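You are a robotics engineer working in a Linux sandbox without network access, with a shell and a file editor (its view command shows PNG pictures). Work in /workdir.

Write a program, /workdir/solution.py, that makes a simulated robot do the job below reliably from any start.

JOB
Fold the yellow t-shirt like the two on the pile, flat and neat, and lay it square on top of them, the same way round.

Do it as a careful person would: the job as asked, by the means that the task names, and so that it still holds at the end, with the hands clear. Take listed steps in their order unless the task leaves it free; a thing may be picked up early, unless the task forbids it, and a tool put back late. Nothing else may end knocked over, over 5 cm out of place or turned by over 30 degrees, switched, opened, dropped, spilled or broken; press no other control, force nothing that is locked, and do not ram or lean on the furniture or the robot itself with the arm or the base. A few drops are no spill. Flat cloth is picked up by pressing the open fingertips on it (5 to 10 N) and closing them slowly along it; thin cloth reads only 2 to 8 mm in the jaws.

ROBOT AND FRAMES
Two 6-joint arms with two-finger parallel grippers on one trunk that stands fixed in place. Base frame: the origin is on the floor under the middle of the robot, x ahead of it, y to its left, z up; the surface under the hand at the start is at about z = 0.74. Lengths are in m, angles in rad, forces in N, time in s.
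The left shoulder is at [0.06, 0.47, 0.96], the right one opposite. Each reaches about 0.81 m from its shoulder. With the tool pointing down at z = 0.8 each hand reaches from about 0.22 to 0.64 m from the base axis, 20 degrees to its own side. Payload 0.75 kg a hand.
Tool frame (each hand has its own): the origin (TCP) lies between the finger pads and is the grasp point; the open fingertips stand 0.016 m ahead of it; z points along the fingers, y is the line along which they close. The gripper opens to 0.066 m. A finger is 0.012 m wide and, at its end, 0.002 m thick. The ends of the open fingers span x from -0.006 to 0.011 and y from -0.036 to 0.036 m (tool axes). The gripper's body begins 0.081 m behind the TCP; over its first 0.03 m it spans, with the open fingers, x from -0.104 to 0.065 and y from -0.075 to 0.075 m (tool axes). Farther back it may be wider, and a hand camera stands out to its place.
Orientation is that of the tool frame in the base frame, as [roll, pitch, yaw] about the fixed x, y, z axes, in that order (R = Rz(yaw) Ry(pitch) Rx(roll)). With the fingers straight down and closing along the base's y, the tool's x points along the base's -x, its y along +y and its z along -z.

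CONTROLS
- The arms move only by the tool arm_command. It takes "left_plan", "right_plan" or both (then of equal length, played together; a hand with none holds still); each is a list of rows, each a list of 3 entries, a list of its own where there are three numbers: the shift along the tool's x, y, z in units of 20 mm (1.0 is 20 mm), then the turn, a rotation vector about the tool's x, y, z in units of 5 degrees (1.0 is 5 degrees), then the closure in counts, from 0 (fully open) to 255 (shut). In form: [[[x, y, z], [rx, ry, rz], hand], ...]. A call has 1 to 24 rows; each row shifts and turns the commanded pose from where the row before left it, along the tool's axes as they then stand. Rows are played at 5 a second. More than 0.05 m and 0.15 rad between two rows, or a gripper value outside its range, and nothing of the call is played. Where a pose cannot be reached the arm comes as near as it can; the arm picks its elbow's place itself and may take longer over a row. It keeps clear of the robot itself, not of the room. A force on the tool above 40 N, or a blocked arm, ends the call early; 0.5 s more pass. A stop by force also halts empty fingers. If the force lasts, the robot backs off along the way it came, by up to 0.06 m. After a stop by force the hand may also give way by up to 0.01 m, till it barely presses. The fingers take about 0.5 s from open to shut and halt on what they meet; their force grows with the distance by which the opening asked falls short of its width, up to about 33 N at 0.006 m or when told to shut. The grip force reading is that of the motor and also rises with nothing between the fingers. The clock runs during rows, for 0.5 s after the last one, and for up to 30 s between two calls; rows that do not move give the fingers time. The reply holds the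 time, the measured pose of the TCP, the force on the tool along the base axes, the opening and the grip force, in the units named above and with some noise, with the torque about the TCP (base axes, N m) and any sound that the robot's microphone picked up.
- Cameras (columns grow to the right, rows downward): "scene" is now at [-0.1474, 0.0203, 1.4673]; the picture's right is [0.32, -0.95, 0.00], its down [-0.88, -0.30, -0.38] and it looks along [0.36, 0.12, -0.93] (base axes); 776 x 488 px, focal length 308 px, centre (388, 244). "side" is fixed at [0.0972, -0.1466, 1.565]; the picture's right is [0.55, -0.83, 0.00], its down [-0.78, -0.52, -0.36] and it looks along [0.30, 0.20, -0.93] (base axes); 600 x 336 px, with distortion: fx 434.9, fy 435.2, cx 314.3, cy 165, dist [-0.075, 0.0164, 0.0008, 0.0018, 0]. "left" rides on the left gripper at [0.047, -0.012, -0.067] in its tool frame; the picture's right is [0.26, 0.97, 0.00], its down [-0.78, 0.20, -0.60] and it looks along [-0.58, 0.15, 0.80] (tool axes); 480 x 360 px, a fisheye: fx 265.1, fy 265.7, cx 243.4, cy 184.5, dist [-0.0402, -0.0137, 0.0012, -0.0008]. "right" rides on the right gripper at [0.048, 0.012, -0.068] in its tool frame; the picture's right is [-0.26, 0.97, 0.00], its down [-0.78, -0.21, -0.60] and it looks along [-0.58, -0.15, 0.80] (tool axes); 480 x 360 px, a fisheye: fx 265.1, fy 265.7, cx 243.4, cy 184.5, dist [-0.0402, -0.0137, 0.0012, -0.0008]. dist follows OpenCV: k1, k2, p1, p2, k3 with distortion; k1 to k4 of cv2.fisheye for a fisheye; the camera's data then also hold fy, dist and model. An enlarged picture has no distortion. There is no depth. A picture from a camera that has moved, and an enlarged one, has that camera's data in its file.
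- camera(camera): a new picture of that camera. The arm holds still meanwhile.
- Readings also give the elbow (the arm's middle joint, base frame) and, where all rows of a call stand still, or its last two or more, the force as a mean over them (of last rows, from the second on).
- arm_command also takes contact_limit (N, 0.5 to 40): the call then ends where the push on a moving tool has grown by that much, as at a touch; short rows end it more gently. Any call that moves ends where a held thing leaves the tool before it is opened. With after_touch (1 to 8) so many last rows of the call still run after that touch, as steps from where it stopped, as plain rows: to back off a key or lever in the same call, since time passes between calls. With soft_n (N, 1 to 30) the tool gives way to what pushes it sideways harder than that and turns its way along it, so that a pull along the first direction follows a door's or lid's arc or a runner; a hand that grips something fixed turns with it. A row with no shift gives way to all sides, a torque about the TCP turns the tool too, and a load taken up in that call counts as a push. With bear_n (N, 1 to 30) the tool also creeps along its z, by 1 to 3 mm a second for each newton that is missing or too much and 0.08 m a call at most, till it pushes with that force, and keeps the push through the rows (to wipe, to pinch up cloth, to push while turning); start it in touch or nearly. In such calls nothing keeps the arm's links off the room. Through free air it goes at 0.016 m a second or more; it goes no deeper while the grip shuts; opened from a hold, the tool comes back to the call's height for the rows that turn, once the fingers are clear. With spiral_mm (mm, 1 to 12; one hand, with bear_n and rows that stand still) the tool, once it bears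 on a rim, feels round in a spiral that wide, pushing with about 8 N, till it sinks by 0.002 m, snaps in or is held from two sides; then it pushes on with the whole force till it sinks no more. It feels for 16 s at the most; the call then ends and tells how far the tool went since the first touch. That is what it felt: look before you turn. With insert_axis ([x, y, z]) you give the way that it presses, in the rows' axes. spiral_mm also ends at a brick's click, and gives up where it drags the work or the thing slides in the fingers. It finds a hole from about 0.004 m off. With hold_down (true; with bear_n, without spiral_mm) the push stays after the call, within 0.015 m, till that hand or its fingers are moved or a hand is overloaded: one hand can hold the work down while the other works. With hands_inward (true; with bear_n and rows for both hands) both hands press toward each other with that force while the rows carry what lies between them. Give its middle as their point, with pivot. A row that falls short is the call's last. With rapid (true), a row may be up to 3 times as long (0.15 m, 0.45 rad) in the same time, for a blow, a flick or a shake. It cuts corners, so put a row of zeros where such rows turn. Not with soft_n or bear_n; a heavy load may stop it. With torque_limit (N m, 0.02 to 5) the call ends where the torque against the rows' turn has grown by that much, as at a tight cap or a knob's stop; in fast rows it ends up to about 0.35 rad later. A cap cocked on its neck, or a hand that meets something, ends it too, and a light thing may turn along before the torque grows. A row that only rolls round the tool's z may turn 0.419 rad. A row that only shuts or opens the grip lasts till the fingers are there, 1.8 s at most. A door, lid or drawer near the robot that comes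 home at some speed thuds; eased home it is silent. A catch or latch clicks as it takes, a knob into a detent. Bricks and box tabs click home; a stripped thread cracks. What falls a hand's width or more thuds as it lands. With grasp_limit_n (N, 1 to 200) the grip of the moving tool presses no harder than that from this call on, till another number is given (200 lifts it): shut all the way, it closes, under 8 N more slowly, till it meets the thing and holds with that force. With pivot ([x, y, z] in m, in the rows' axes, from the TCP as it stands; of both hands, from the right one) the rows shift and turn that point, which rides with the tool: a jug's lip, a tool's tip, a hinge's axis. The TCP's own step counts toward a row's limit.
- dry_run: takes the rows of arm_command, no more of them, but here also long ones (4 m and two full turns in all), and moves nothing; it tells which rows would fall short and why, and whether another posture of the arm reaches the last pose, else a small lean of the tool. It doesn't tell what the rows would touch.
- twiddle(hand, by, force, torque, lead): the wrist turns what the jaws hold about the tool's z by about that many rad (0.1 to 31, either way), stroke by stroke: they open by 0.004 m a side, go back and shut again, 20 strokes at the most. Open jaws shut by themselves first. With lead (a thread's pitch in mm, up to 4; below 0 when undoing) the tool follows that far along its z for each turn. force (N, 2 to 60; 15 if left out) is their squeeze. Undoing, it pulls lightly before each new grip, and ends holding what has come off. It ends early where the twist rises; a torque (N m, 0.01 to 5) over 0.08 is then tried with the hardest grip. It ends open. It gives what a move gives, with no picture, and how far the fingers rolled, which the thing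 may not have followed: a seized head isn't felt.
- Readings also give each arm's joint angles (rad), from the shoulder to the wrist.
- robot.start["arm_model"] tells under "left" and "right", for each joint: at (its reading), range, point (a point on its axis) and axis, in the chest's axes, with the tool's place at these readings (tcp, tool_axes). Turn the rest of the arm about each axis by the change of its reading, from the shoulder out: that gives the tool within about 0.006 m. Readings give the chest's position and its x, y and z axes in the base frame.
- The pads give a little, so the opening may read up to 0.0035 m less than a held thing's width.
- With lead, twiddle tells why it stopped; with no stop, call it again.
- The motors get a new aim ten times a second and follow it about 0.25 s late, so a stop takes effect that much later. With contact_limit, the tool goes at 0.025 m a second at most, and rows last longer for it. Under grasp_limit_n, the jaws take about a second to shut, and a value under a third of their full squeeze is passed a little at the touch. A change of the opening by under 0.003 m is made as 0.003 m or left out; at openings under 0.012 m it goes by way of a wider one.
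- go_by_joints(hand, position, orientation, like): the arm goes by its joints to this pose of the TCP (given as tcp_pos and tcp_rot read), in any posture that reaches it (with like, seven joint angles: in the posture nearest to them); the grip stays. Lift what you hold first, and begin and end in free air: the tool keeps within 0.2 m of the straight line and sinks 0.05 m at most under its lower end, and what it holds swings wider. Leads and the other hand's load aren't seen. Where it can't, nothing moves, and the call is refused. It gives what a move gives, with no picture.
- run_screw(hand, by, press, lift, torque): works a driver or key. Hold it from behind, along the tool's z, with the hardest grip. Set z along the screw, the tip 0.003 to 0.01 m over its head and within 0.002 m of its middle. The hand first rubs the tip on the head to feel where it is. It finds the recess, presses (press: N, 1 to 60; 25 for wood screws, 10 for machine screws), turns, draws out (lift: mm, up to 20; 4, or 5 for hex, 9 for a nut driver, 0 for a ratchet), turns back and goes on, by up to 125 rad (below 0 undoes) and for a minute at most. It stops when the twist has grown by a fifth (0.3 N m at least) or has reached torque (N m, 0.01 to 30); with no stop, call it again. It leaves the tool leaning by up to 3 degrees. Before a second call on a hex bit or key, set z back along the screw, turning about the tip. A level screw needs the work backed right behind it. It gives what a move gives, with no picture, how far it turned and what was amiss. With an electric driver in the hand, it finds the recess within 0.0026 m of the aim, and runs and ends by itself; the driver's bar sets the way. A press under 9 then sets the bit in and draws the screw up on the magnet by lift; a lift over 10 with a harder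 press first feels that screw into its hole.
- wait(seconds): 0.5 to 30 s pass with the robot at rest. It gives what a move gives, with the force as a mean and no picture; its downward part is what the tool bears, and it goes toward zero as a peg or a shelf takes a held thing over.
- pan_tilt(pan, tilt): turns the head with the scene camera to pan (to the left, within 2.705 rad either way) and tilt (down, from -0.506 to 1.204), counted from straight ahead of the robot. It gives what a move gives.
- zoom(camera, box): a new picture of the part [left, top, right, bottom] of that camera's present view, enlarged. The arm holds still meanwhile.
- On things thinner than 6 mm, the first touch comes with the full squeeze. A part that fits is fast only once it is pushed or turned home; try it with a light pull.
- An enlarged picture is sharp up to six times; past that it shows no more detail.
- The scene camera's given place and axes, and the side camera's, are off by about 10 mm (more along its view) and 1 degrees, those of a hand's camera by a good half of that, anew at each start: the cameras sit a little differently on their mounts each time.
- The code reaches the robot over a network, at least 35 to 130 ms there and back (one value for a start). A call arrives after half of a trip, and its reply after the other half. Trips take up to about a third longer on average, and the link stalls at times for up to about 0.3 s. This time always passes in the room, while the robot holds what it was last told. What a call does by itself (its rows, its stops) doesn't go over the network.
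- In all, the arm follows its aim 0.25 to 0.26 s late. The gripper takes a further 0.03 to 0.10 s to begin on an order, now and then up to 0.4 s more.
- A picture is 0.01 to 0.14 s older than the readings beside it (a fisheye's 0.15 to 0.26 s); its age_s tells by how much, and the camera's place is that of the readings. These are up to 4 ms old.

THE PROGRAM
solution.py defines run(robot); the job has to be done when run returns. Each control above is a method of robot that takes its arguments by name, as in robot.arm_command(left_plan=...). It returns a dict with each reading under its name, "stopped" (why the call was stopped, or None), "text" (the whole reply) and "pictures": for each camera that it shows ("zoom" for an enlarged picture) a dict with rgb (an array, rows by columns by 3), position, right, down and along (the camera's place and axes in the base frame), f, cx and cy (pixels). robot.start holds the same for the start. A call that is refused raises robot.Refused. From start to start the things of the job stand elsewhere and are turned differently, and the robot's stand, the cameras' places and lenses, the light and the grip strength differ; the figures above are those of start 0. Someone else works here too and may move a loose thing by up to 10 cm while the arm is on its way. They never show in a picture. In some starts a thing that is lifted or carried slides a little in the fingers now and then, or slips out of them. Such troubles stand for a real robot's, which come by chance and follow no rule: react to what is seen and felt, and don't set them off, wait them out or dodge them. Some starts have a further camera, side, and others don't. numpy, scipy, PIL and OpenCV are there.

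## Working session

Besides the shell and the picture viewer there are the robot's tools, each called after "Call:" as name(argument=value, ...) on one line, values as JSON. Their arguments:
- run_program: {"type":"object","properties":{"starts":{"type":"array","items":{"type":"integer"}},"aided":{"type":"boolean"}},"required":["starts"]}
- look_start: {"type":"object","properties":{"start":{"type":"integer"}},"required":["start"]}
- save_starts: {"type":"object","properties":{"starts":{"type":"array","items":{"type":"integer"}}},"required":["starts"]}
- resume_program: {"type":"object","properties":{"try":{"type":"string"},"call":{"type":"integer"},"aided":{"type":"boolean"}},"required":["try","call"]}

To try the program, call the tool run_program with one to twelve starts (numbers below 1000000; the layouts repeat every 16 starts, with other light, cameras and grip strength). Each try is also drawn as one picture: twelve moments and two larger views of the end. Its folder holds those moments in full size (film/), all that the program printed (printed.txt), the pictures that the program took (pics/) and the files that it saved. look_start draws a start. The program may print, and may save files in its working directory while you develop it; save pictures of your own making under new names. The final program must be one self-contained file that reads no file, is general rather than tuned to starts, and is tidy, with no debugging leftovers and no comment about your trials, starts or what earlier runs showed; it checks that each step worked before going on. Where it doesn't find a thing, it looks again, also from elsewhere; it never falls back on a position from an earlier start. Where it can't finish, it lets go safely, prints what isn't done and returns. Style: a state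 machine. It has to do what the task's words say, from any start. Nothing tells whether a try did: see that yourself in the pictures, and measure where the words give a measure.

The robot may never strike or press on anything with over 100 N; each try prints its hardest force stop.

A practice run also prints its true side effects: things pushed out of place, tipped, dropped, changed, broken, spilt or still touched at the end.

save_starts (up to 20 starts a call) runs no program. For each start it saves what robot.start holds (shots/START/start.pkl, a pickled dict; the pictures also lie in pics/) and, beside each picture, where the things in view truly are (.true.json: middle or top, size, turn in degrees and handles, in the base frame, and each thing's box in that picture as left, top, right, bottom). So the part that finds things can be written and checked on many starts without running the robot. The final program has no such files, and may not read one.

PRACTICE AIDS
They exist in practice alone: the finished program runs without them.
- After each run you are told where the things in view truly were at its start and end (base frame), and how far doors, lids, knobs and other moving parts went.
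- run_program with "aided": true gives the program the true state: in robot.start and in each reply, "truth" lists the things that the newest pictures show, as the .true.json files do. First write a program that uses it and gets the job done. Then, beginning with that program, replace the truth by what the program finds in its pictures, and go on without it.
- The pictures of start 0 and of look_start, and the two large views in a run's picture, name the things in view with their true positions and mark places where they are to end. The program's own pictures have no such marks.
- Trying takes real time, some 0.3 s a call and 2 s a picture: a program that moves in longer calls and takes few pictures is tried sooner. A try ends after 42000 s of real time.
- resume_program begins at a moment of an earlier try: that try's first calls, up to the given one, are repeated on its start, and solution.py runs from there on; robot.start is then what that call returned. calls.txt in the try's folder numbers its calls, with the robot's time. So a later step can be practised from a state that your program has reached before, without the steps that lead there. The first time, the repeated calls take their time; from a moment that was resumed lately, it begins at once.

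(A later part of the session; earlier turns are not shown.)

```bash
cd /workdir; sed -n 1,470p solution.py
```

```text
"""Spread a crumpled t-shirt, fold it like the shirts on the pile and lay it on top of them.

The shirt is hung from two far ends till it falls open, and laid face up. Both hands then take it
along one of its two long creases and lay it down in a zigzag, which tucks both sides and sleeves
under. This strip is lifted by its middle, so that it hangs folded in half, and laid on the pile.
A pile that not both hands can reach is slid nearer first, and back at the end; where there is no
room for that, the shirt is folded in half on the table, and one hand slides it round and draws it
onto the pile. Each step starts from a new picture, and each result is measured before the next one.
"""
import contextlib
import functools
import itertools
from collections import namedtuple

import cv2
import numpy as np
from scipy import ndimage
from scipy.optimize import least_squares
from scipy.spatial import cKDTree
from scipy.spatial.distance import cdist
from scipy.spatial.transform import Rotation
from scipy.stats import siegelslopes

HANDS = ("left", "right")
UP = np.array([0.0, 0.0, 1.0])
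TABLE_Z = 0.74
PILE_HEIGHT, PACKET_HEIGHT = 0.04, 0.032     # of the two shirts on the pile, and of a freshly folded one

# The robot.
SHOULDER = {"left": np.array([0.06, 0.47, 0.96]), "right": np.array([0.06, -0.47, 0.96])}
UPPER_ARM, FOREARM = 0.3058, 0.300
LOWEST_UPPER_ARM = np.radians(9.7)
FINGERTIP = np.array([0.002, 0.0, 0.016])       # from the TCP, tool axes
WRIST = np.array([-0.002, 0.0, -0.2157])        # from the fingertip, tool axes
FULL_OPENING = 0.066
ANY_CLOTH, TWO_LAYERS, FOUR_LAYERS = 0.0006, 0.0025, 0.0052  # the least openings at which shut fingers hold so much
DECK_X, DECK_Z = 0.175, 0.84                    # front edge and top of the robot's own deck
STEEPEST_PITCH = 0.8
FARTHEST_ROLLS = (2.0, 2.85)                    # of the forearm and of the hand
LEAST_WRIST_BEND = 0.17                         # in a straighter wrist these two spin
FASTEST_BEND = 0.22                             # of an elbow in one row; faster, the shoulder lags and the hand dips
# Outer points of a hand, from the fingertip in tool axes.
HAND_HULL = np.array([[x, y * side, z] for side in (-1, 1) for x, y, z in (
    (0.018, 0.030, -0.040), (-0.018, 0.030, -0.040), (0.030, 0.045, -0.070), (-0.030, 0.045, -0.070),
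    (0.035, 0.075, -0.097), (-0.035, 0.075, -0.097), (0.063, 0.020, -0.076), (0.040, 0.075, -0.130),
    (-0.080, 0.025, -0.100), (-0.125, 0.025, -0.105), (-0.125, 0.025, -0.150), (-0.045, 0.040, -0.216),
    (0.045, 0.040, -0.216))])


class StepFailed(Exception):
    """A step did not work; the state machine lets go and looks again."""


class NotFound(StepFailed):
    """Something is not in view; the state machine looks again from another pose of the head."""


class OutOfReach(StepFailed):
    """The hands can make none of these choices of grips; the state machine slides the shirt to where they can."""

    def __init__(self, *choices):
        super().__init__("the shirt lies out of reach")
        self.choices = choices


class GiveUp(Exception):
    """Trying again would not help; the state machine ends, and this tells what is not done."""


# ---------------------------------------------------------------- geometry

def unit(v):
    v = np.asarray(v, float)
    return v / np.linalg.norm(v)


def heading(angle):
    return np.array([np.cos(angle), np.sin(angle)])


def angle_of(v):
    return np.arctan2(v[1], v[0])


def left_of(v):
    return np.array([-v[1], v[0]])


def wrap(angle, period=2 * np.pi):
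    return (angle + period / 2) % period - period / 2


def at(xy, height):
    """The point that lies so high over a place on the table."""
    return np.array([xy[0], xy[1], TABLE_Z + height])


def depth_in(polygon, points):
    """How far points lie inside a convex polygon (below zero: outside)."""
    edges = np.roll(polygon, -1, axis=0) - polygon
    normals = np.stack([-edges[:, 1], edges[:, 0]], 1) / np.linalg.norm(edges, axis=1)[:, None]
    if (polygon.mean(0) - polygon[0]) @ normals[0] < 0:
        normals = -normals
    return (np.asarray(points)[..., :2] @ normals.T - (polygon * normals).sum(1)).min(-1)


class Frame:
    """Axes on the table: v runs from a garment's collar toward its hem, u across it."""

    def __init__(self, origin, along):
        self.origin = np.asarray(origin, float)
        self.v = unit(along)
        self.u = left_of(self.v)

    def world(self, uv):
        return self.origin + np.asarray(uv, float) @ np.array([self.u, self.v])

    def local(self, xy):
        return (np.asarray(xy)[..., :2] - self.origin) @ np.array([self.u, self.v]).T


# ---------------------------------------------------------------- reach

def tool_rotation(yaw, pitch=0.0):
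    """Fingers down, closing across the heading yaw, and pitched to point along that heading."""
    return Rotation.from_euler("ZY", [yaw, np.pi - pitch])


def azimuth(hand, point):
    return angle_of(np.asarray(point)[:2] - SHOULDER[hand][:2])


def nearer_hand(xy):
    return HANDS[int(xy[1] < 0)]


def wrist_range(height):
    """How far from the shoulder's axis the wrist gets at a height over the shoulder."""
    straight = np.sqrt(np.maximum((UPPER_ARM + FOREARM - 0.005) ** 2 - height ** 2, 0))
    drop = np.maximum(UPPER_ARM * np.sin(LOWEST_UPPER_ARM) - height, 0)
    bent = UPPER_ARM * np.cos(LOWEST_UPPER_ARM) + np.sqrt(np.maximum(FOREARM ** 2 - drop ** 2, 0))
    return np.minimum(straight, bent)


def reach_margin(hand, tip, rot):
    wrist = tip + rot.apply(WRIST) - SHOULDER[hand]
    return wrist_range(wrist[..., 2]) - np.hypot(wrist[..., 0], wrist[..., 1])


def elbow_bend(hand, tip, rot):
    way = np.linalg.norm(tip + rot.apply(WRIST) - SHOULDER[hand])
    return 2 * np.arccos(min(way / (UPPER_ARM + FOREARM), 1.0))


def longest_tilt(height):
    """The tool's tilt that reaches farthest with the hand still clear of the table."""
    return np.interp(height, [0.0, 0.02, 0.06, 0.25], [STEEPEST_PITCH, 0.9, 1.1, 1.5])


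def best_margin(hand, xy, height):
    """The reach to spare at places over the table when the tool tilts as far as it may."""
    tilt = longest_tilt(height)
    wrist_height = TABLE_Z + height - WRIST[2] * np.cos(tilt) - SHOULDER[hand][2]
    limit = wrist_range(wrist_height) - WRIST[2] * np.sin(tilt)
    return limit - np.linalg.norm(np.asarray(xy) - SHOULDER[hand][:2], axis=-1)


def within_reach(hand, tip):
    """A point that lies a little beyond a hand's reach, drawn in toward its shoulder."""
    missing = np.clip(0.003 - best_margin(hand, tip[:2], tip[2] - TABLE_Z), 0.0, 0.05)
    return tip - np.r_[missing * heading(azimuth(hand, tip)), 0.0]


def leaned(hand, tip, rot):
    """The orientation nearest to rot in which the hand reaches tip."""
    if reach_margin(hand, tip, rot) >= 0:
        return rot
    tilt = longest_tilt(tip[2] - TABLE_Z)
    goal = np.r_[heading(azimuth(hand, tip)) * np.sin(tilt), -np.cos(tilt)]
    fingers = rot.apply(UP)
    turn = unit(np.cross(fingers, goal) + 1e-9) * np.arccos(np.clip(fingers @ goal, -1, 1))
    options = Rotation.from_rotvec(np.linspace(0, 1, 41)[:, None] * turn) * rot
    reached = np.flatnonzero(reach_margin(hand, tip, options) >= 0)
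    if not len(reached):
        raise StepFailed(f"the {hand} hand cannot reach {np.round(tip, 3)}")
    return options[int(reached[0])]


def swung(hand, tip, rot):
    """The least turn of rot about the vertical with which the hand reaches tip, or comes nearest to it."""
    turn = wrap(azimuth(hand, tip) - angle_of(rot.apply(UP)))
    options = Rotation.from_rotvec(np.linspace(0, turn, 41)[:, None] * UP) * rot
    return options[int(np.minimum(reach_margin(hand, tip, options), 0.002).argmax())]


def forearm_points(hand, tip, rot):
    """Points on the forearm's axis, from the wrist to the elbow, which stands upward."""
    wrist = tip + rot.apply(WRIST)
    way = wrist - SHOULDER[hand]
    along = (UPPER_ARM ** 2 - FOREARM ** 2 + way @ way) / (2 * np.linalg.norm(way))
    rise = np.sqrt(max(UPPER_ARM ** 2 - along ** 2, 0))
    elbow = SHOULDER[hand] + along * unit(way) + rise * unit(UP - way * way[2] / (way @ way))
    return np.linspace(wrist, elbow, 16)


def untwisted(hand, tip, rot):
    """rot, turned toward straight down as far as the wrist needs to stay bent and to keep off its rolls' ends."""
    fingers = rot.apply(UP)
    turn = unit(np.cross(fingers, -UP) + 1e-9) * np.arccos(np.clip(-fingers[2], -1, 1))
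    for share in np.linspace(0, 1, 31):
        option = Rotation.from_rotvec(share * turn) * rot
        wrist, *_, elbow = forearm_points(hand, tip, option)
        along, beside = unit(wrist - elbow), np.r_[left_of(heading(azimuth(hand, wrist))), 0.0]
        bend = np.array([np.cross(beside, along), beside, along]) @ option.as_matrix()
        rolls = np.abs([angle_of(bend[:, 2]), angle_of(-bend[2])])
        if (rolls < FARTHEST_ROLLS).all() and bend[2, 2] < np.cos(LEAST_WRIST_BEND):
            return option
    return rot


def hand_points(tip, rot):
    return tip + rot.apply(HAND_HULL)


def depth_in_deck(points):
    return np.minimum(DECK_X + 0.018 - points[..., 0], DECK_Z + 0.015 - points[..., 2]).max(-1)


def feasible(hand, tip, rot):
    """The orientation nearest to rot in which the hand reaches tip and leans clear of the robot's deck."""
    for lean in np.arange(0, 1.1, 0.03):
        option = leaned(hand, tip, untwisted(hand, tip, Rotation.from_rotvec([0, lean, 0]) * rot))
        if depth_in_deck(hand_points(tip, option)) < 0:
            return option
    raise StepFailed(f"the {hand} hand would touch the robot's deck")


def hands_gap(first, second):
    """The free distance between two hands, each given as (tip, rot), along the line between them."""
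    a, b = hand_points(*first), hand_points(*second)
    line = unit((b.mean(0) - a.mean(0)) * [1, 1, 0])
    return (b @ line).min() - (a @ line).max()


def forearms_gap(poses):
    """How near a forearm's axis comes to the other hand; poses maps both hands to (tip, rot)."""
    return min(cKDTree(forearm_points(one, *poses[one])).query(hand_points(*poses[other]))[0].min()
               for one, other in (HANDS, HANDS[::-1]))


# ---------------------------------------------------------------- arms

Waypoint = namedtuple("Waypoint", "tip rot opening", defaults=(None, None, None))


class Arms:
    """Moves both hands through fingertip waypoints and keeps track of what they were told."""

    def __init__(self, robot):
        self.robot = robot
        self.reading = robot.start
        self.offset = {hand: np.zeros(3) for hand in HANDS}
        self.aim = {hand: self.measured(hand) for hand in HANDS}

    def shift_readings(self, offsets):
        """Takes into account that the fingertips truly lie beside where they are read."""
        for hand, offset in offsets.items():
            self.offset[hand] = self.offset[hand] + np.r_[offset, 0.0]
            self.aim[hand] = self.aim[hand]._replace(tip=self.aim[hand].tip + np.r_[offset, 0.0])

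    def measured(self, hand):
        rot = Rotation.from_euler("xyz", self.reading[f"{hand}_tcp_rot"])
        tip = np.array(self.reading[f"{hand}_tcp_pos"]) + rot.apply(FINGERTIP) + self.offset[hand]
        return Waypoint(tip, rot, self.reading[f"{hand}_opening"])

    def lag(self, hand):
        return self.measured(hand).tip - self.aim[hand].tip

    def height(self, hand):
        return self.measured(hand).tip[2] - TABLE_Z

    def holds(self, hand, least=ANY_CLOTH):
        return self.aim[hand].opening < 0.001 and self.measured(hand).opening > least

    def bearing(self, hand):
        """The force with which a sinking hand bears on what is under it, beyond the friction in its joints."""
        return self.reading[f"{hand}_ft_force"][2] - 4.0

    def span(self):
        return np.linalg.norm(self.measured("left").tip - self.measured("right").tip)

    def is_twisted(self, hand):
        """Whether the forearm has rolled far round, as it does where the wrist passes through straight."""
        return abs(self.reading[f"{hand}_joint angles"][4]) > 1.3

    def go_by_joints(self, hand, goal):
        """Takes an empty hand to a waypoint in the arm's usual posture, whatever a stop has made of its aim."""
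        self.reading = self.robot.go_by_joints(
            hand=hand, position=(goal.tip - self.offset[hand] - goal.rot.apply(FINGERTIP)).tolist(),
            orientation=goal.rot.as_euler("xyz").tolist(), like=self.robot.start[f"{hand}_joint angles"])
        self.aim[hand] = goal._replace(opening=self.aim[hand].opening)

    def move(self, routes, speed=0.24):
        """Routes maps hands to equally many waypoints; what a waypoint leaves out is kept."""
        last = {hand: self.aim[hand] for hand in routes}
        steps = []
        for targets in zip(*routes.values()):
            goal = {hand: Waypoint(*(old if new is None else new for old, new in zip(last[hand], target)))
                    for hand, target in zip(routes, targets)}
            steps += self._between(last, goal, speed * 0.2)
            last = goal
        last = {hand: self.aim[hand] for hand in routes}
        rows = []
        for step in steps:
            goal = {}
            for hand, (tip, rot, opening) in step.items():
                tip = within_reach(hand, tip - self.offset[hand])
                goal[hand] = Waypoint(tip + self.offset[hand], feasible(hand, tip, rot), opening)
            bending = max(abs(elbow_bend(hand, *goal[hand][:2]) - elbow_bend(hand, *last[hand][:2])) for hand in goal)
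            rows += self._between(last, goal, 0.0485, bending / FASTEST_BEND)
            last = goal
        for first in range(0, len(rows), 24):
            self._play(rows[first:first + 24])

    @staticmethod
    def _between(start, goal, longest, fewest=1):
        turns = {hand: (start[hand].rot.inv() * goal[hand].rot).as_rotvec() for hand in goal}
        count = max(fewest, 1)
        for hand, turn in turns.items():
            way = np.linalg.norm(goal[hand].tip - start[hand].tip)
            angle = np.linalg.norm(turn)
            count = max(count, (way + 0.016 * angle) / 0.0495, way / longest - 1e-6, angle / 0.147)
        count = int(np.ceil(count))
        return [{hand: Waypoint(start[hand].tip + (goal[hand].tip - start[hand].tip) * share,
                                start[hand].rot * Rotation.from_rotvec(turn * share), goal[hand].opening)
                 for hand, turn in turns.items()} for share in np.arange(1, count + 1) / count]

    def _play(self, rows):
        plans = {}
        for hand in rows[0]:
            plan, old = [], self.aim[hand]
            for new in (row[hand] for row in rows):
                shift = new.tip - new.rot.apply(FINGERTIP) - old.tip + old.rot.apply(FINGERTIP)
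                closure = np.clip(255 * (1 - new.opening / FULL_OPENING), 0, 255)
                plan.append([(old.rot.inv().apply(shift) / 0.02).tolist(),
                             ((old.rot.inv() * new.rot).as_rotvec() / np.radians(5)).tolist(), int(closure)])
                old = new
            plans[f"{hand}_plan"] = plan
        self.reading = self.robot.arm_command(**plans)
        self.aim.update(rows[-1])
        missing = max(np.linalg.norm(self.lag(hand)) for hand in rows[0])
        if self.reading["stopped"] or "short by" in self.reading["text"] or missing > 0.05:
            for hand in rows[0]:
                reached = self.measured(hand)
                opening = reached.opening if reached.opening > 0.009 else self.aim[hand].opening
                self.aim[hand] = reached._replace(opening=opening)
            if self.reading["stopped"] or missing > 0.025:
                raise StepFailed(self.reading["stopped"] or "a hand fell short of its way")


# ---------------------------------------------------------------- camera

class View:
    """A picture with its camera, whose place and axes carry the correction found for them."""

    def __init__(self, picture, correction=np.zeros(6)):
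        self.picture = picture
        self.rgb = picture["rgb"]
        self.position = np.asarray(picture["position"]) + correction[:3]
        axes = np.array([picture["right"], picture["down"], picture["along"]], float)
        self.axes = Rotation.from_rotvec(correction[3:]).apply(axes)
        self.focal = picture["f"]
        self.centre = np.array([picture["cx"], picture["cy"]])

    def pixel(self, points):
        seen = (np.asarray(points) - self.position) @ self.axes.T
        return self.centre + self.focal * seen[..., :2] / seen[..., 2:]

    def pixels_per_metre(self, point):
        return self.focal / ((point - self.position) @ self.axes[2])

    def ray(self, pixels):
        return self.axes[2] + (np.asarray(pixels) - self.centre) / self.focal @ self.axes[:2]

    def place(self, pixels, height):
        """Where pixels lie on the level that is so high over the table."""
        ray = self.ray(pixels)
        return self.position[:2] + ray[..., :2] * (TABLE_Z + height - self.position[2]) / ray[..., 2:]

    def sample(self, points):
        """The colours at a grid of points; black where the picture does not reach."""
        pixels = self.pixel(points).astype(np.float32)
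        return cv2.remap(self.rgb, pixels[..., 0], pixels[..., 1], cv2.INTER_LINEAR)


class Plan:
    """A picture redrawn as seen from straight above, on one level over the table."""

    def __init__(self, view, centre, half, cell, height=0.005):
        self.view, self.centre, self.half, self.cell, self.height = view, np.asarray(centre, float), half, cell, height
        self.count = int(half / cell)
        steps = (self.count - np.arange(2 * self.count)) * cell
        self.xy = np.stack(np.meshgrid(centre[0] + steps, centre[1] + steps, indexing="ij"), -1)
        self.rgb = view.sample(np.dstack([self.xy, np.full(self.xy.shape[:2], TABLE_Z + height)]))

    def world(self, pixels):
        return self.centre + (self.count - np.asarray(pixels)[..., ::-1]) * self.cell

    def pixel(self, xy):
        return (self.count - (np.asarray(xy)[..., :2] - self.centre) / self.cell)[..., ::-1]

    def read(self, image, xy):
        column, row = np.moveaxis(self.pixel(xy), -1, 0)
        return ndimage.map_coordinates(image, [row, column], order=1, mode="nearest")

    def fill(self, polygon):
        mask = np.zeros(self.xy.shape[:2], np.uint8)
        return cv2.fillPoly(mask, [np.round(self.pixel(polygon)).astype(np.int32)], 1) > 0


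def find_fingertip(view, hand):
    """The pixel of the shut fingers' point, a dark wedge near where the hand is read; or None."""
    cell, reach, radius = 0.0005, 160, 50
    expected = view.pixel(hand.tip)
    ahead = unit(expected - view.pixel(hand.tip - 0.03 * hand.rot.apply(UP)))
    axes = np.array([ahead, left_of(ahead)]) * cell * view.pixels_per_metre(hand.tip)
    grid = np.stack(np.meshgrid(*[np.arange(-reach, reach + 1)] * 2), -1)
    pixels = (expected + grid @ axes).astype(np.float32)
    patch = cv2.remap(view.rgb, pixels[..., 0], pixels[..., 1], cv2.INTER_LINEAR, borderMode=cv2.BORDER_REPLICATE)
    bright = patch.max(2)
    dark = (bright < 0.55 * np.median(bright[:, reach:])).astype(np.uint8)
    outline = largest_contour(cv2.morphologyEx(dark, cv2.MORPH_OPEN, np.ones((3, 3), np.uint8)))
    if not len(outline):
        return None
    dark = cv2.fillPoly(np.zeros(dark.shape, np.float32), [outline], 1.0)
    x, y = np.meshgrid(*[np.arange(-radius, radius + 1)] * 2)
    distance, bearing = np.hypot(x, y), np.degrees(np.abs(np.arctan2(y, x)))
    inside, around = (distance <= radius) & (bearing > 160), (distance <= radius) & (bearing < 135)
    weights = (inside / inside.sum() - 3 * around / around.sum()) / (0.5 + distance / radius)
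    fit = cv2.filter2D(dark, -1, (weights / weights[inside].sum()).astype(np.float32))[radius:-radius, radius:-radius]
    if fit.max() < 0.75:
        return None
    best = max(grid[radius:-radius, radius:-radius][fit >= 0.75], key=lambda place: place[0])
    point = grid[(np.linalg.norm(grid - best, axis=-1) < radius) & (dark > 0)]
    return expected + (point[point[:, 0] >= point[:, 0].max() - 3].mean(0) - [1, 0]) @ axes


def solve_camera(sightings):
    """The camera's correction and each hand's own offset, from four or more sightings that agree; or None.

    A sighting is (hand, tip, picture, pixel).
    """
    def misfit(x, used):
        errors = []
        for hand, tip, picture, pixel in used:
            view = View(picture, x[:6])
            offset = x[6:8] if hand == "left" else x[8:]
            errors += list((view.pixel(tip + np.r_[offset, 0]) - pixel) / view.pixels_per_metre(tip) / 0.002)
        return np.r_[errors, x[:3] / 0.012, x[3:6] / 0.02, x[6:] / 0.004]

    for count in range(len(sightings), 3, -1):
        fit = min((least_squares(misfit, np.zeros(10), x_scale=0.01, args=(used,))
                   for used in itertools.combinations(sightings, count)), key=lambda fit: fit.cost)
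        if np.abs(fit.fun[:-10]).max() < 2.5 and fit.cost < 20:
            return fit.x[:6], {"left": fit.x[6:8], "right": fit.x[8:]}
    return None


# ---------------------------------------------------------------- what lies on the table
```

```bash
cd /workdir; sed -n 470,930p solution.py
```

```text
def colour_logs(rgb, blur=0.8):
    return np.log(cv2.GaussianBlur(rgb.astype(np.float32), (0, 0), blur) + 8).transpose(2, 0, 1)


def disc(radius):
    return cv2.getStructuringElement(cv2.MORPH_ELLIPSE, (2 * int(radius) + 1,) * 2)


def largest_contour(mask):
    contours = cv2.findContours(mask.astype(np.uint8), cv2.RETR_EXTERNAL, cv2.CHAIN_APPROX_NONE)[0]
    return max(contours, key=cv2.contourArea)[:, 0] if contours else np.zeros((0, 2), np.int32)


def area_of(outline):
    return cv2.contourArea(outline.astype(np.float32)) if len(outline) > 2 else 0.0


def find_table(plan, inside):
    """The corners of the table around a point: each side is the longest straight edge at which light wood ends."""
    _, green, blue = colour_logs(plan.rgb, 1.2)
    fall = np.dstack(np.gradient(3 * green - 2 * blue))
    edge = (np.linalg.norm(fall, axis=-1) > 0.06) & (green > np.percentile(green, 75) - 0.8)
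    edge &= ndimage.binary_erosion(plan.rgb.any(-1) & (blue_mask(plan) == 0), disc(4))
    points, facing = plan.xy[edge] - inside, angle_of(fall[edge].T)
    turns, marks = np.radians(np.arange(360)), np.arange(0.05, 1.2, plan.cell)
    votes = [np.histogram(points[np.abs(wrap(facing - turn)) < 0.3] @ heading(turn), marks)[0] for turn in turns]
    votes = ndimage.convolve1d(votes, [1, 2, 2, 1], axis=1)
    first = votes.max(1).reshape(4, 90).sum(0).argmax()
    normals, distances = [], []
    for near in (first + 90 * np.arange(4)[:, None] + np.arange(-3, 4)) % 360:
        best = near[votes[near].max(1).argmax()]
        normals.append(heading(turns[best]))
        distances.append(marks[votes[best].argmax() + 1 if votes[best].max() * plan.cell > 1.0 else -1])
    return inside + [np.linalg.solve([normals[i - 1], normals[i]], [distances[i - 1], distances[i]]) for i in range(4)]


def yellow_mask(plan):
    """What is yellower than the table around it, which turns yellowish in strong light; gaps in glare are closed."""
    red, green, blue = colour_logs(plan.rgb)
    yellow = 2 * green - red - blue
    small = cv2.resize(yellow, None, fx=plan.cell / 0.008, fy=plan.cell / 0.008, interpolation=cv2.INTER_AREA)
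    bare = (small < 0.33) & (small > -0.02)
    for _ in range(3):
        weight = cv2.GaussianBlur(bare.astype(np.float32), (0, 0), 5)
        level = cv2.GaussianBlur(small * bare, (0, 0), 5) / (weight + 1e-3)
        bare &= small < level + 0.1
    excess = yellow - cv2.resize(level, yellow.shape[::-1])
    glare = plan.rgb[..., 1] > 248
    mask = cv2.morphologyEx((excess > np.where(glare, 0.17, 0.27)).astype(np.uint8), cv2.MORPH_OPEN, disc(1))
    return mask | glare & cv2.morphologyEx(mask, cv2.MORPH_CLOSE, disc(0.015 / plan.cell))


def blue_mask(plan):
    red, _, blue = colour_logs(plan.rgb)
    return cv2.morphologyEx((blue - red > 0.12).astype(np.uint8), cv2.MORPH_OPEN, disc(1))


def red_mask(plan):
    red, green, _ = colour_logs(plan.rgb)
    return cv2.morphologyEx((red - green > 0.5).astype(np.uint8), cv2.MORPH_OPEN, disc(1))


def resampled(outline, step=0.003):
    """A closed outline with evenly spaced points, running counter-clockwise."""
    if cv2.contourArea(outline.astype(np.float32), oriented=True) < 0:
        outline = outline[::-1]
    closed = ndimage.gaussian_filter1d(outline, 1.0, axis=0, mode="wrap")
    closed = np.vstack([closed, closed[:1]])
    run = np.r_[0, np.cumsum(np.linalg.norm(np.diff(closed, axis=0), axis=1))]
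    marks = np.arange(0, run[-1], step)
    return np.stack([np.interp(marks, run, column) for column in closed.T], 1)


def outward_normals(outline, span=3):
    tangent = np.roll(outline, -span, axis=0) - np.roll(outline, span, axis=0)
    return np.stack([tangent[:, 1], -tangent[:, 0]], 1) / (np.linalg.norm(tangent, axis=1)[:, None] + 1e-9)


def true_outline(plan, outline, thickness):
    """A thick thing's outline without what its rounded edge hides behind it in a slanted view."""
    normals = outward_normals(outline, 5)
    slant = ((outline - plan.view.position[:2]) * normals).sum(1) / (plan.view.position[2] - TABLE_Z)
    return outline - normals * (thickness / 2 * (np.hypot(1, slant) - 1))[:, None]


def extent_of(outline, frame):
    """The lowest and the highest (u, v) of an outline, without its small bumps."""
    return np.percentile(frame.local(outline), [6, 94], axis=0)


class Box:
    """The rectangle that a folded garment fills; its frame lies in the middle."""

    def __init__(self, outline, along):
        turns = angle_of(along) + np.radians(np.arange(-45, 45, 0.5))
        normals = outward_normals(outline, 6)
        bearings = np.arctan2(normals[:, 1], normals[:, 0])
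        votes = np.exp(-(wrap(bearings - turns[:, None], np.pi / 2) / 0.15) ** 2).sum(1)
        frame = Frame(outline.mean(0), heading(turns[votes.argmax()]))
        low, high = extent_of(outline, frame)
        self.frame = Frame(frame.world((low + high) / 2), frame.v)
        self.size = high - low
        self.outline = outline

    def corners(self, margin=0.0):
        return self.frame.world(np.array([[-1, -1], [1, -1], [1, 1], [-1, 1]]) * (self.size / 2 + margin))


def find_pile(view, centre, half, cell):
    """The top shirt of the pile; its collar is at the end with cut corners and a seam on top."""
    plan = Plan(view, centre, half, cell, 0.75 * PILE_HEIGHT)
    outline = plan.world(largest_contour(blue_mask(plan)))
    if not 0.022 < area_of(outline) < 0.055:
        return None
    outline = true_outline(plan, resampled(outline), PILE_HEIGHT / 2)
    box = Box(outline, [1, 0])
    green = colour_logs(plan.rgb, 0.0015 / cell)[1]
    seams = np.abs(cv2.Laplacian(green, -1))
    inner = plan.fill(box.corners(-0.02))
    gaps = cKDTree(outline).query(box.corners())[0]
    gaps = gaps + np.roll(gaps, -1)
    ends = (box.corners() + np.roll(box.corners(), -1, axis=0)) / 2
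    lines = np.array([seams[inner & (np.linalg.norm(plan.xy - end, axis=-1) < 0.055)].mean() for end in ends])
    return Box(outline, box.frame.origin - ends[(gaps * lines).argmax()])


# ---------------------------------------------------------------- the shirt

# Its pattern, in a Frame whose origin lies between the collar's tips.
HALF_WIDTH, LENGTH, ARMPIT = 0.145, 0.385, 0.16
COLLAR_TIP = 0.047
SHOULDER_END = np.array([0.115, 0.04])
SLEEVE_END = np.array([0.2, 0.13])
UPPER_HALF = np.array([[0.0, 0.004], [COLLAR_TIP, -0.002], [0.06, 0.011], [0.14, 0.048], [0.22, 0.097], [0.182, 0.166]])
SLEEVE_AXIS = 0.5
CREASE, HALF_LENGTH = 0.078, 0.19               # the u of the long creases, and the v of the cross fold
HEM_GRIP = 0.12
PRINT_MIDDLE = np.array([-0.006, 0.104])        # of the print's blue part; its red lid lies toward the collar
LID_SLANT = 0.12                                # by how much the line through both leans from the shirt's axis
SIDES = (1, -1)

Match = namedtuple("Match", "frame score")


def pattern_of(halves):
    """Points along the outline with their outward normals, from each side's lines of corners.

    The lines are given as for the side with positive u, and run from the collar toward the hem.
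    """
    points, normals = [], []
    for side, lines in halves.items():
        for line in lines:
            for start, end in zip(line, line[1:]):
                way = np.subtract(end, start)
                count = max(round(np.linalg.norm(way) / 0.008), 1)
                points += [(start + way * (i + 0.5) / count) * [side, 1] for i in range(count)]
                normals += [-left_of(unit(way)) * [side, 1]] * count
    return np.array(points), np.array(normals)


HEM_PATTERN = pattern_of({side: [[(HALF_WIDTH, LENGTH - 0.12), (HALF_WIDTH, LENGTH), (0.0, LENGTH)]] for side in SIDES})
UPPER_PATTERN = pattern_of({side: [UPPER_HALF] for side in SIDES})


def find_print(plan, outline):
    """The blue of the print on the shirt's chest: blue patches that lie within the yellow outline's hull."""
    hull = plan.fill(cv2.convexHull(outline.astype(np.float32))[:, 0])
    inner = cv2.erode(hull.astype(np.uint8), disc(0.006 / plan.cell))
    labels, count = ndimage.label(blue_mask(plan))
    shares = ndimage.mean(inner, labels, np.arange(1, count + 1)) if count else []
    return np.isin(labels, np.flatnonzero(np.asarray(shares) > 0.5) + 1).astype(np.uint8)


def from_line(values):
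    """How far evenly spaced values lie from the straight line that most of them follow."""
    slope, offset = siegelslopes(values)
    return values - offset - slope * np.arange(len(values))


def farthest_pair(points):
    return list(np.unravel_index(cdist(points, points).argmax(), (len(points), len(points))))


class Shirt:
    """The yellow shirt as one picture shows it."""

    def __init__(self, plan):
        self.plan = plan
        yellow = yellow_mask(plan)
        outline = plan.world(largest_contour(yellow))
        if area_of(outline) < 0.005:
            raise NotFound("the yellow shirt is not in view")
        motif = find_print(plan, outline)
        self.print_area = motif.sum() * plan.cell ** 2
        self.shows_print = self.print_area > 1e-4
        self.print_centre = plan.xy[motif > 0].mean(0) if self.shows_print else np.zeros(2)
        near = cv2.dilate(motif, disc(0.02 / plan.cell))
        outline = plan.world(largest_contour(
            yellow | near & cv2.morphologyEx(yellow | motif, cv2.MORPH_CLOSE, disc(0.02 / plan.cell))))
        self.area = area_of(outline)
        self.mask = plan.fill(outline)
        self.lid = plan.xy[(red_mask(plan) & near & self.mask) > 0]
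        self.outline = resampled(outline)
        self.centre = plan.xy[self.mask].mean(0)
        self.distance = plan.cell * (ndimage.distance_transform_edt(~self.mask)
                                     - ndimage.distance_transform_edt(self.mask))

    def _fit(self, pattern, poses, slack):
        """For each pose of a pattern, the share of its points that lie on an edge facing their way."""
        v = np.stack([np.cos(poses[:, 2]), np.sin(poses[:, 2])], -1)[:, None]
        u = v[..., ::-1] * [-1, 1]
        points = poses[:, None, :2] + pattern[0][:, :1] * u + pattern[0][:, 1:] * v
        normals = pattern[1][:, :1] * u + pattern[1][:, 1:] * v
        outer, inner = (self.plan.read(self.distance, points + normals * step) for step in (0.003, -0.003))
        misfit = np.hypot((outer + inner) / 2, 2 * np.minimum(outer - inner - 0.003, 0))
        return np.exp(-(misfit / slack) ** 2).mean(1)

    def match(self, pattern):
        """The frame in which a pattern fits the outline best."""
        middle = pattern[0].mean(0)
        pattern = (pattern[0] - middle, pattern[1])
        normals = outward_normals(self.outline, 8)[::2]
        poses = []
        for point, normal in zip(pattern[0][::3], pattern[1][::3]):
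            angles = np.arctan2(normals[:, 1], normals[:, 0]) - angle_of(normal[::-1])
            v = heading(angles).T
            poses.append(np.column_stack([self.outline[::2] - point[0] * v[:, ::-1] * [-1, 1] - point[1] * v, angles]))
        poses = np.vstack(poses)
        steps = np.stack(np.meshgrid(*[np.arange(-2, 3)] * 3), -1).reshape(-1, 3)
        matches = []
        for pose in poses[np.argsort(-self._fit(pattern, poses, 0.012))[:12]]:
            for size in (0.004, 0.002, 0.0007):
                tried = pose + steps * [size, size, 8 * size]
                shares = self._fit(pattern, tried, 0.008)
                pose = tried[shares.argmax()]
            frame = Frame(pose[:2], heading(pose[2]))
            matches.append(Match(Frame(frame.world(-middle), frame.v), shares.max()))
        return max(matches, key=lambda match: match.score)

    def collar(self, axis):
        """The frame between the collar's two tips, near the top of another frame's axis, and how far they stand out."""
        points = axis.local(self.outline)
        bulge = ((self.outline - (np.roll(self.outline, 6, 0) + np.roll(self.outline, -6, 0)) / 2)
                 * outward_normals(self.outline, 6)).sum(1)
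        aside, down = np.abs(points[:, 0]), points[:, 1]
        near = np.flatnonzero((down < down[aside < 0.07].min() + 0.03) & (aside < 0.1))
        first, second = (a.ravel() for a in np.meshgrid(near, near))
        apart, middle = points[second] - points[first], (points[first] + points[second]) / 2
        fits = (np.abs(apart - [2 * COLLAR_TIP, 0.0]) < [0.017, 0.022]).all(1) & (np.abs(middle[:, 0]) < 0.04)
        scores = fits * np.sqrt(np.maximum(bulge[first], 0) * np.maximum(bulge[second], 0))
        return Match(Frame(axis.world(middle[scores.argmax()]), axis.v), scores.max())

    def chest(self):
        """The shirt's frame as its print tells it; None where too little of the print shows."""
        if self.print_area < 0.0018 or len(self.lid) * self.plan.cell ** 2 < 1.4e-4:
            return None
        frame = Frame(self.print_centre, heading(angle_of(self.print_centre - self.lid.mean(0)) + LID_SLANT))
        return Frame(frame.world(-PRINT_MIDDLE), frame.v)

    def side_edge(self, frame, side, low, high):
        """How far out the outline lies on one side, at stations along the shirt."""
        u, v = frame.local(self.outline).T
        return np.array([np.max(side * u[np.abs(v - station) < 0.005], initial=-1.0)
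                         for station in np.arange(low, high + 1e-6, 0.01)])

    def end_edge(self, frame, end, u):
        """Where the outline crosses the line u, at the collar's end (-1) or the hem's (1)."""
        across, v = frame.local(self.outline).T
        return end * np.max(end * v[np.abs(across - u) < 0.003], initial=-1.0)

    def far_ends(self):
        """The two points of a heap that lie farthest apart, the nearer first, each with the way it sticks out.

        On the side away from the camera the outline is that of raised cloth, which truly lies nearer.
        A thin tip counts for less than a broad end.
        """
        camera = self.plan.view.position
        slant = (self.outline - camera[:2]) / (camera[2] - TABLE_Z)
        facing = (outward_normals(self.outline, 8) * slant).sum(1) / np.linalg.norm(slant, axis=1)
        points = self.outline - slant * (0.028 * np.maximum(facing, 0) ** 3)[:, None]
        blunt = ndimage.uniform_filter1d(points, 15, axis=0, mode="wrap")
        near = (cdist(points, blunt[farthest_pair(blunt)]) < 0.04).any(1).nonzero()[0]
        ends = sorted(near[farthest_pair(points[near])], key=lambda i: points[i, 0])
        return [(points[i], self.way_out(self.outline[i])) for i in ends]

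    def way_out(self, end):
        """The way in which the cloth sticks out at a point of its outline."""
        cloth = self.plan.xy[self.mask]
        return unit(end - cloth[np.linalg.norm(cloth - end, axis=1) < 0.04].mean(0))

    def sleeve_end(self, frame, side):
        """The middle of what lies farthest out along one sleeve."""
        points = frame.local(self.outline)
        extent = points @ [side * np.cos(SLEEVE_AXIS), np.sin(SLEEVE_AXIS)] - (points[:, 1] > ARMPIT + 0.05)
        return self.tip_by(extent - 3 * np.maximum(HALF_WIDTH + 0.01 - side * points[:, 0], 0))

    def tip_by(self, extent):
        """The middle of the piece of the outline whose points have the greatest extent."""
        near = np.linalg.norm(self.outline - self.outline[extent.argmax()], axis=1) < 0.07
        return self.outline[near & (extent > extent.max() - 0.008)].mean(0)

    def widest_points(self, frame):
        """Where the shirt reaches out farthest to each side."""
        return [self.tip_by(side * frame.local(self.outline)[:, 0]) for side in SIDES]

    def sleeve_ends(self, hem):
        """The ends of both sleeves, found by the hem's frame or else by the pattern of the shirt's top; or none."""
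        if hem:
            ends = self.widest_points(hem)
            return ends if np.abs(hem.local(ends)[:, 0]).min() > HALF_WIDTH + 0.021 else []
        frame, score = self.match(UPPER_PATTERN)
        return [self.sleeve_end(frame, side) for side in SIDES] if score > 0.6 and self.area > 0.05 else []

    def chest_ends(self):
        """What reaches out farthest to both sides of the print, where that is more than a rolled edge; or none."""
        frame = self.chest()
        if not frame:
            return []
        u, v = frame.local(self.outline).T
        ends = [self.tip_by(side * u - 0.25 * v - (v > ARMPIT + 0.04)) for side in SIDES]
        reach = frame.local(ends)[:, 0] * SIDES
        return ends if reach.min() > 0.095 and reach.sum() > 0.25 else []

    def limb_ends(self):
        """The ends of two narrow parts that stick far out of a heap; or none."""
        extent = self.plan.read(self.plan.cell * ndimage.distance_transform_edt(self.distance > -0.048), self.outline)
        other = extent * (np.linalg.norm(self.outline - self.tip_by(extent), axis=1) > 0.2)
        return [self.tip_by(extent), self.tip_by(other)] if other.max() > 0.09 and self.area > 0.04 else []

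    def neighbouring_corners(self, choose):
        """Of a shirt laid down from a diagonal: the corner that hung lowest, and one end chosen by its distance."""
        ends = [end for end, _ in self.far_ends()]
        right, left = sorted(ends, key=lambda end: end[1])
        aside = (self.outline - right) @ left_of(unit(left - right))
        corner = self.tip_by(aside)
        return [corner, choose(ends, key=lambda end: np.linalg.norm(end - corner))] if aside.max() > 0.07 else []

    def has_moved(self, plan):
        """Whether a newer picture, with the hands in it, shows yellow cloth where there was none."""
        lit = plan.rgb[..., 1] > 0.45 * np.median(self.plan.rgb[self.mask, 1])
        seen = plan.xy[(yellow_mask(plan) > 0) & lit]
        return (self.plan.read(self.distance, seen) > 0.008).sum() * plan.cell ** 2 > 0.0006


# ---------------------------------------------------------------- planning

# The hands' way as (v, height) when they lay the shirt open: its body goes down away from the robot,
# then they draw back, which turns the collar out from under it.
LAY_OPEN = [(-0.3, 0.31), (-0.23, 0.25), (0.05, 0.125), (0.03, 0.085), (-0.035, 0.02)]
# Their way as (u, height) when they hold a crease: out to the other crease, and back over what is laid.
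TUCK = [(0.06, 0.33), (0.055, 0.295), (-0.094, 0.157), (-0.064, 0.117), (0.01, 0.05), (0.038, 0.032), (0.055, 0.02)]
TUCK_TURN = 4                                   # the first waypoint after the other crease has formed
TUCK_EXTRA = np.array([0.01, -0.002])           # how much more cloth lies between the creases at the collar and the hem
RETUCK_EXTRA = np.array([0.004, -0.006])        # the same where the shirt has been unfolded from a strip
OUTSTRETCHED = np.array([0.018, 0.008])         # how much more an outstretched arm at the collar lays between them
# Their way as (u, height) when they hold a strip's edge and lay its other side open.
UNFOLD = [(-0.2, 0.34), (-0.22, 0.3), (0.04, 0.045)]
# Their way as (v, height) over the pile's middle when they hold the strip by its fold.
STACK = [(-0.117, 0.223), (-0.117, 0.188), (-0.115, 0.163), (-0.091, 0.14), (0.035, 0.05), (0.06, 0.028)]
STACK_TOUCH = 2                                 # the first waypoint at which the shirt touches the pile
RIDGE = 0.065                                   # the v of the ridge that these grips leave
# One hand's way as (v, height) over the pile's middle when it draws the folded shirt onto it.
DRAW = [(-0.14, 0.1), (-0.06, 0.13), (-0.01, 0.125), (0.045, 0.065), (0.066, 0.03)]
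DRAW_ASIDE = 0.009                              # how far to that hand's own side this way runs
BESIDE_PILE = 0.255                             # how far from the pile's middle the folded shirt lies before that
CREASE_SPAN, CREASE_MIDDLE = 0.325, 0.208       # distance and middle (v) of the two grips on a crease
CREASE_SLACK, FOLD_SLACK = 0.5, 0.3
PILE_ROOM = 0.04                                # that a grip needs beside the pile

# The fingers come down width apart along across, with their middle lead beyond the point meet on
# which they shut. The hand may turn by slack from that; roll lowers the finger on the across side.
# Where they then hold less than least, they try again one step farther into the cloth.
Grip = namedtuple("Grip", "meet across width lead slack roll step least pitch", defaults=(ANY_CLOTH, 0.3))
Posture = namedtuple("Posture", "cost place rot")


def edge_grip(edge, out, depth):
    """One finger stays on the cloth while the other sweeps the edge up against it."""
    width = depth + 0.018
    return Grip(edge - out * depth, out, width, width / 2, 0.9, 0.1, -0.005 * out)


def end_grip(end, out, depth):
    """The fingers come down on both sides of something that sticks out, leaning away from the folds behind it."""
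    return Grip(end - out * depth, left_of(out), 0.03 + depth, 0.006, 0.9, 0.0, -0.007 * out, pitch=0.55)


def crease_grip(middle, across, inward, slack):
    """Both fingers come down on the cloth and gather a ridge of its front and back."""
    return Grip(middle, across, 0.042, 0.006, slack, 0.0, 0.002 * inward, TWO_LAYERS)


def loose_grip(middle, along, inward):
    """Both fingers come down on the cloth and gather it, whichever way suits the hand."""
    return Grip(middle, along, 0.042, 0.0, 1.3, 0.0, 0.003 * inward, TWO_LAYERS)


def fold_grip(middle, along, inward, slack):
    """Both fingers come down on the strip and gather a ridge across it, with the side that is tucked under."""
    return Grip(middle, along, 0.058, 0.006, slack, 0.0, 0.004 * inward, FOUR_LAYERS)


def packet_grip(fold, out):
    """One finger comes down on the folded shirt and the other beside its fold."""
    return Grip(fold - 0.028 * out, out, 0.056, 0.004, 0.1, 0.0, -0.003 * out, TWO_LAYERS, 0.35)


def postures_for(hand, grip, pile):
    """The postures in which a hand can make a grip, best first."""
    turn, flip, pitch = (a.ravel() for a in np.meshgrid(
        np.linspace(-grip.slack, grip.slack, 9), [-1, 1], np.arange(0.1, STEEPEST_PITCH + 0.01, 0.1)))
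    across = angle_of(grip.across) + turn
    yaw = across + flip * np.pi / 2
    rot = Rotation.from_euler("ZYX", np.column_stack([yaw, np.pi - pitch, -flip * grip.roll]))
    place = grip.meet + grip.lead * heading(across).T
    tip = np.column_stack([place, np.full(len(place), TABLE_Z + grip.width / 2 * np.sin(grip.roll))])
    margin = np.minimum(reach_margin(hand, tip, rot), reach_margin(hand, at(grip.meet, 0.0), rot))
    fingers = [[0, side * grip.width / 2, z] for side in SIDES for z in (0, -0.02)]
    hull = tip[:, None] + np.vstack([HAND_HULL, fingers]) @ rot.as_matrix().transpose(0, 2, 1)
    in_pile = np.minimum(depth_in(pile.corners(0.018), hull), TABLE_Z + PILE_HEIGHT + 0.012 - hull[..., 2])
    away = np.abs(wrap(yaw - azimuth(hand, grip.meet)))
    cost = (turn / grip.slack) ** 2 + 2 * (pitch - grip.pitch) ** 2 + 0.3 * away + 40 * np.maximum(0.02 - margin, 0)
    cost += 150 * np.maximum(in_pile.max(1), 0)
    clear = (in_pile.max(1) < 0.004) & (depth_in(pile.corners(), grip.meet) < -PILE_ROOM) & (depth_in_deck(hull) < 0)
    clear &= hull[:, :len(HAND_HULL), 2].min(1) > TABLE_Z + 0.008
    usable = np.flatnonzero((margin > 0.002) & clear & (away < 1.6))
    return [Posture(cost[i], place[i], rot[int(i)]) for i in usable[np.argsort(cost[usable])]]


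def cost_of(postures):
    return sum(posture.cost for posture in postures)


def choose_postures(grips, pile):
    """The best postures for a grip by each hand that keep the arms apart; none where there are none."""
    options = [postures_for(hand, grip, pile) for hand, grip in grips.items()]
    for room, choice in itertools.product((0.064, 0.055), sorted(itertools.product(*options), key=cost_of)):
        poses = {hand: (at(posture.place, 0.0), posture.rot) for hand, posture in zip(grips, choice)}
        if len(poses) == 1 or hands_gap(*poses.values()) > 0.012 and forearms_gap(poses) > room:
            return dict(zip(grips, choice))
    return {}


def sliding_shift(choices, outline, table, pile):
    """How to slide a shirt so that the hands can make one of these choices of grips; None where that does not help."""
    options = []
    for way, turn, grips in itertools.product((0.05, 0.08, 0.11, 0.15), np.radians(np.arange(0, 360, 30)), choices):
        shift = way * heading(turn)
        astray = max(-depth_in(table, outline + shift).min(), depth_in(pile.corners(0.02), outline + shift).max(), 0)
        tried = [[postures_for(hand, grip._replace(meet=grip.meet + share * shift), pile)[:1]
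                  for hand, grip in grips.items()] for share in (0.6, 1.0)]
        if astray < 0.06 and all(tried[0] + tried[1]):
            options.append((cost_of(best for best, in tried[0]) + 5 * way + 40 * astray, shift, grips))
    for _, shift, grips in sorted(options, key=lambda option: option[0])[:12]:
        if choose_postures({hand: grip._replace(meet=grip.meet + shift) for hand, grip in grips.items()}, pile):
            return shift
    return None


def sides_for(along):
```

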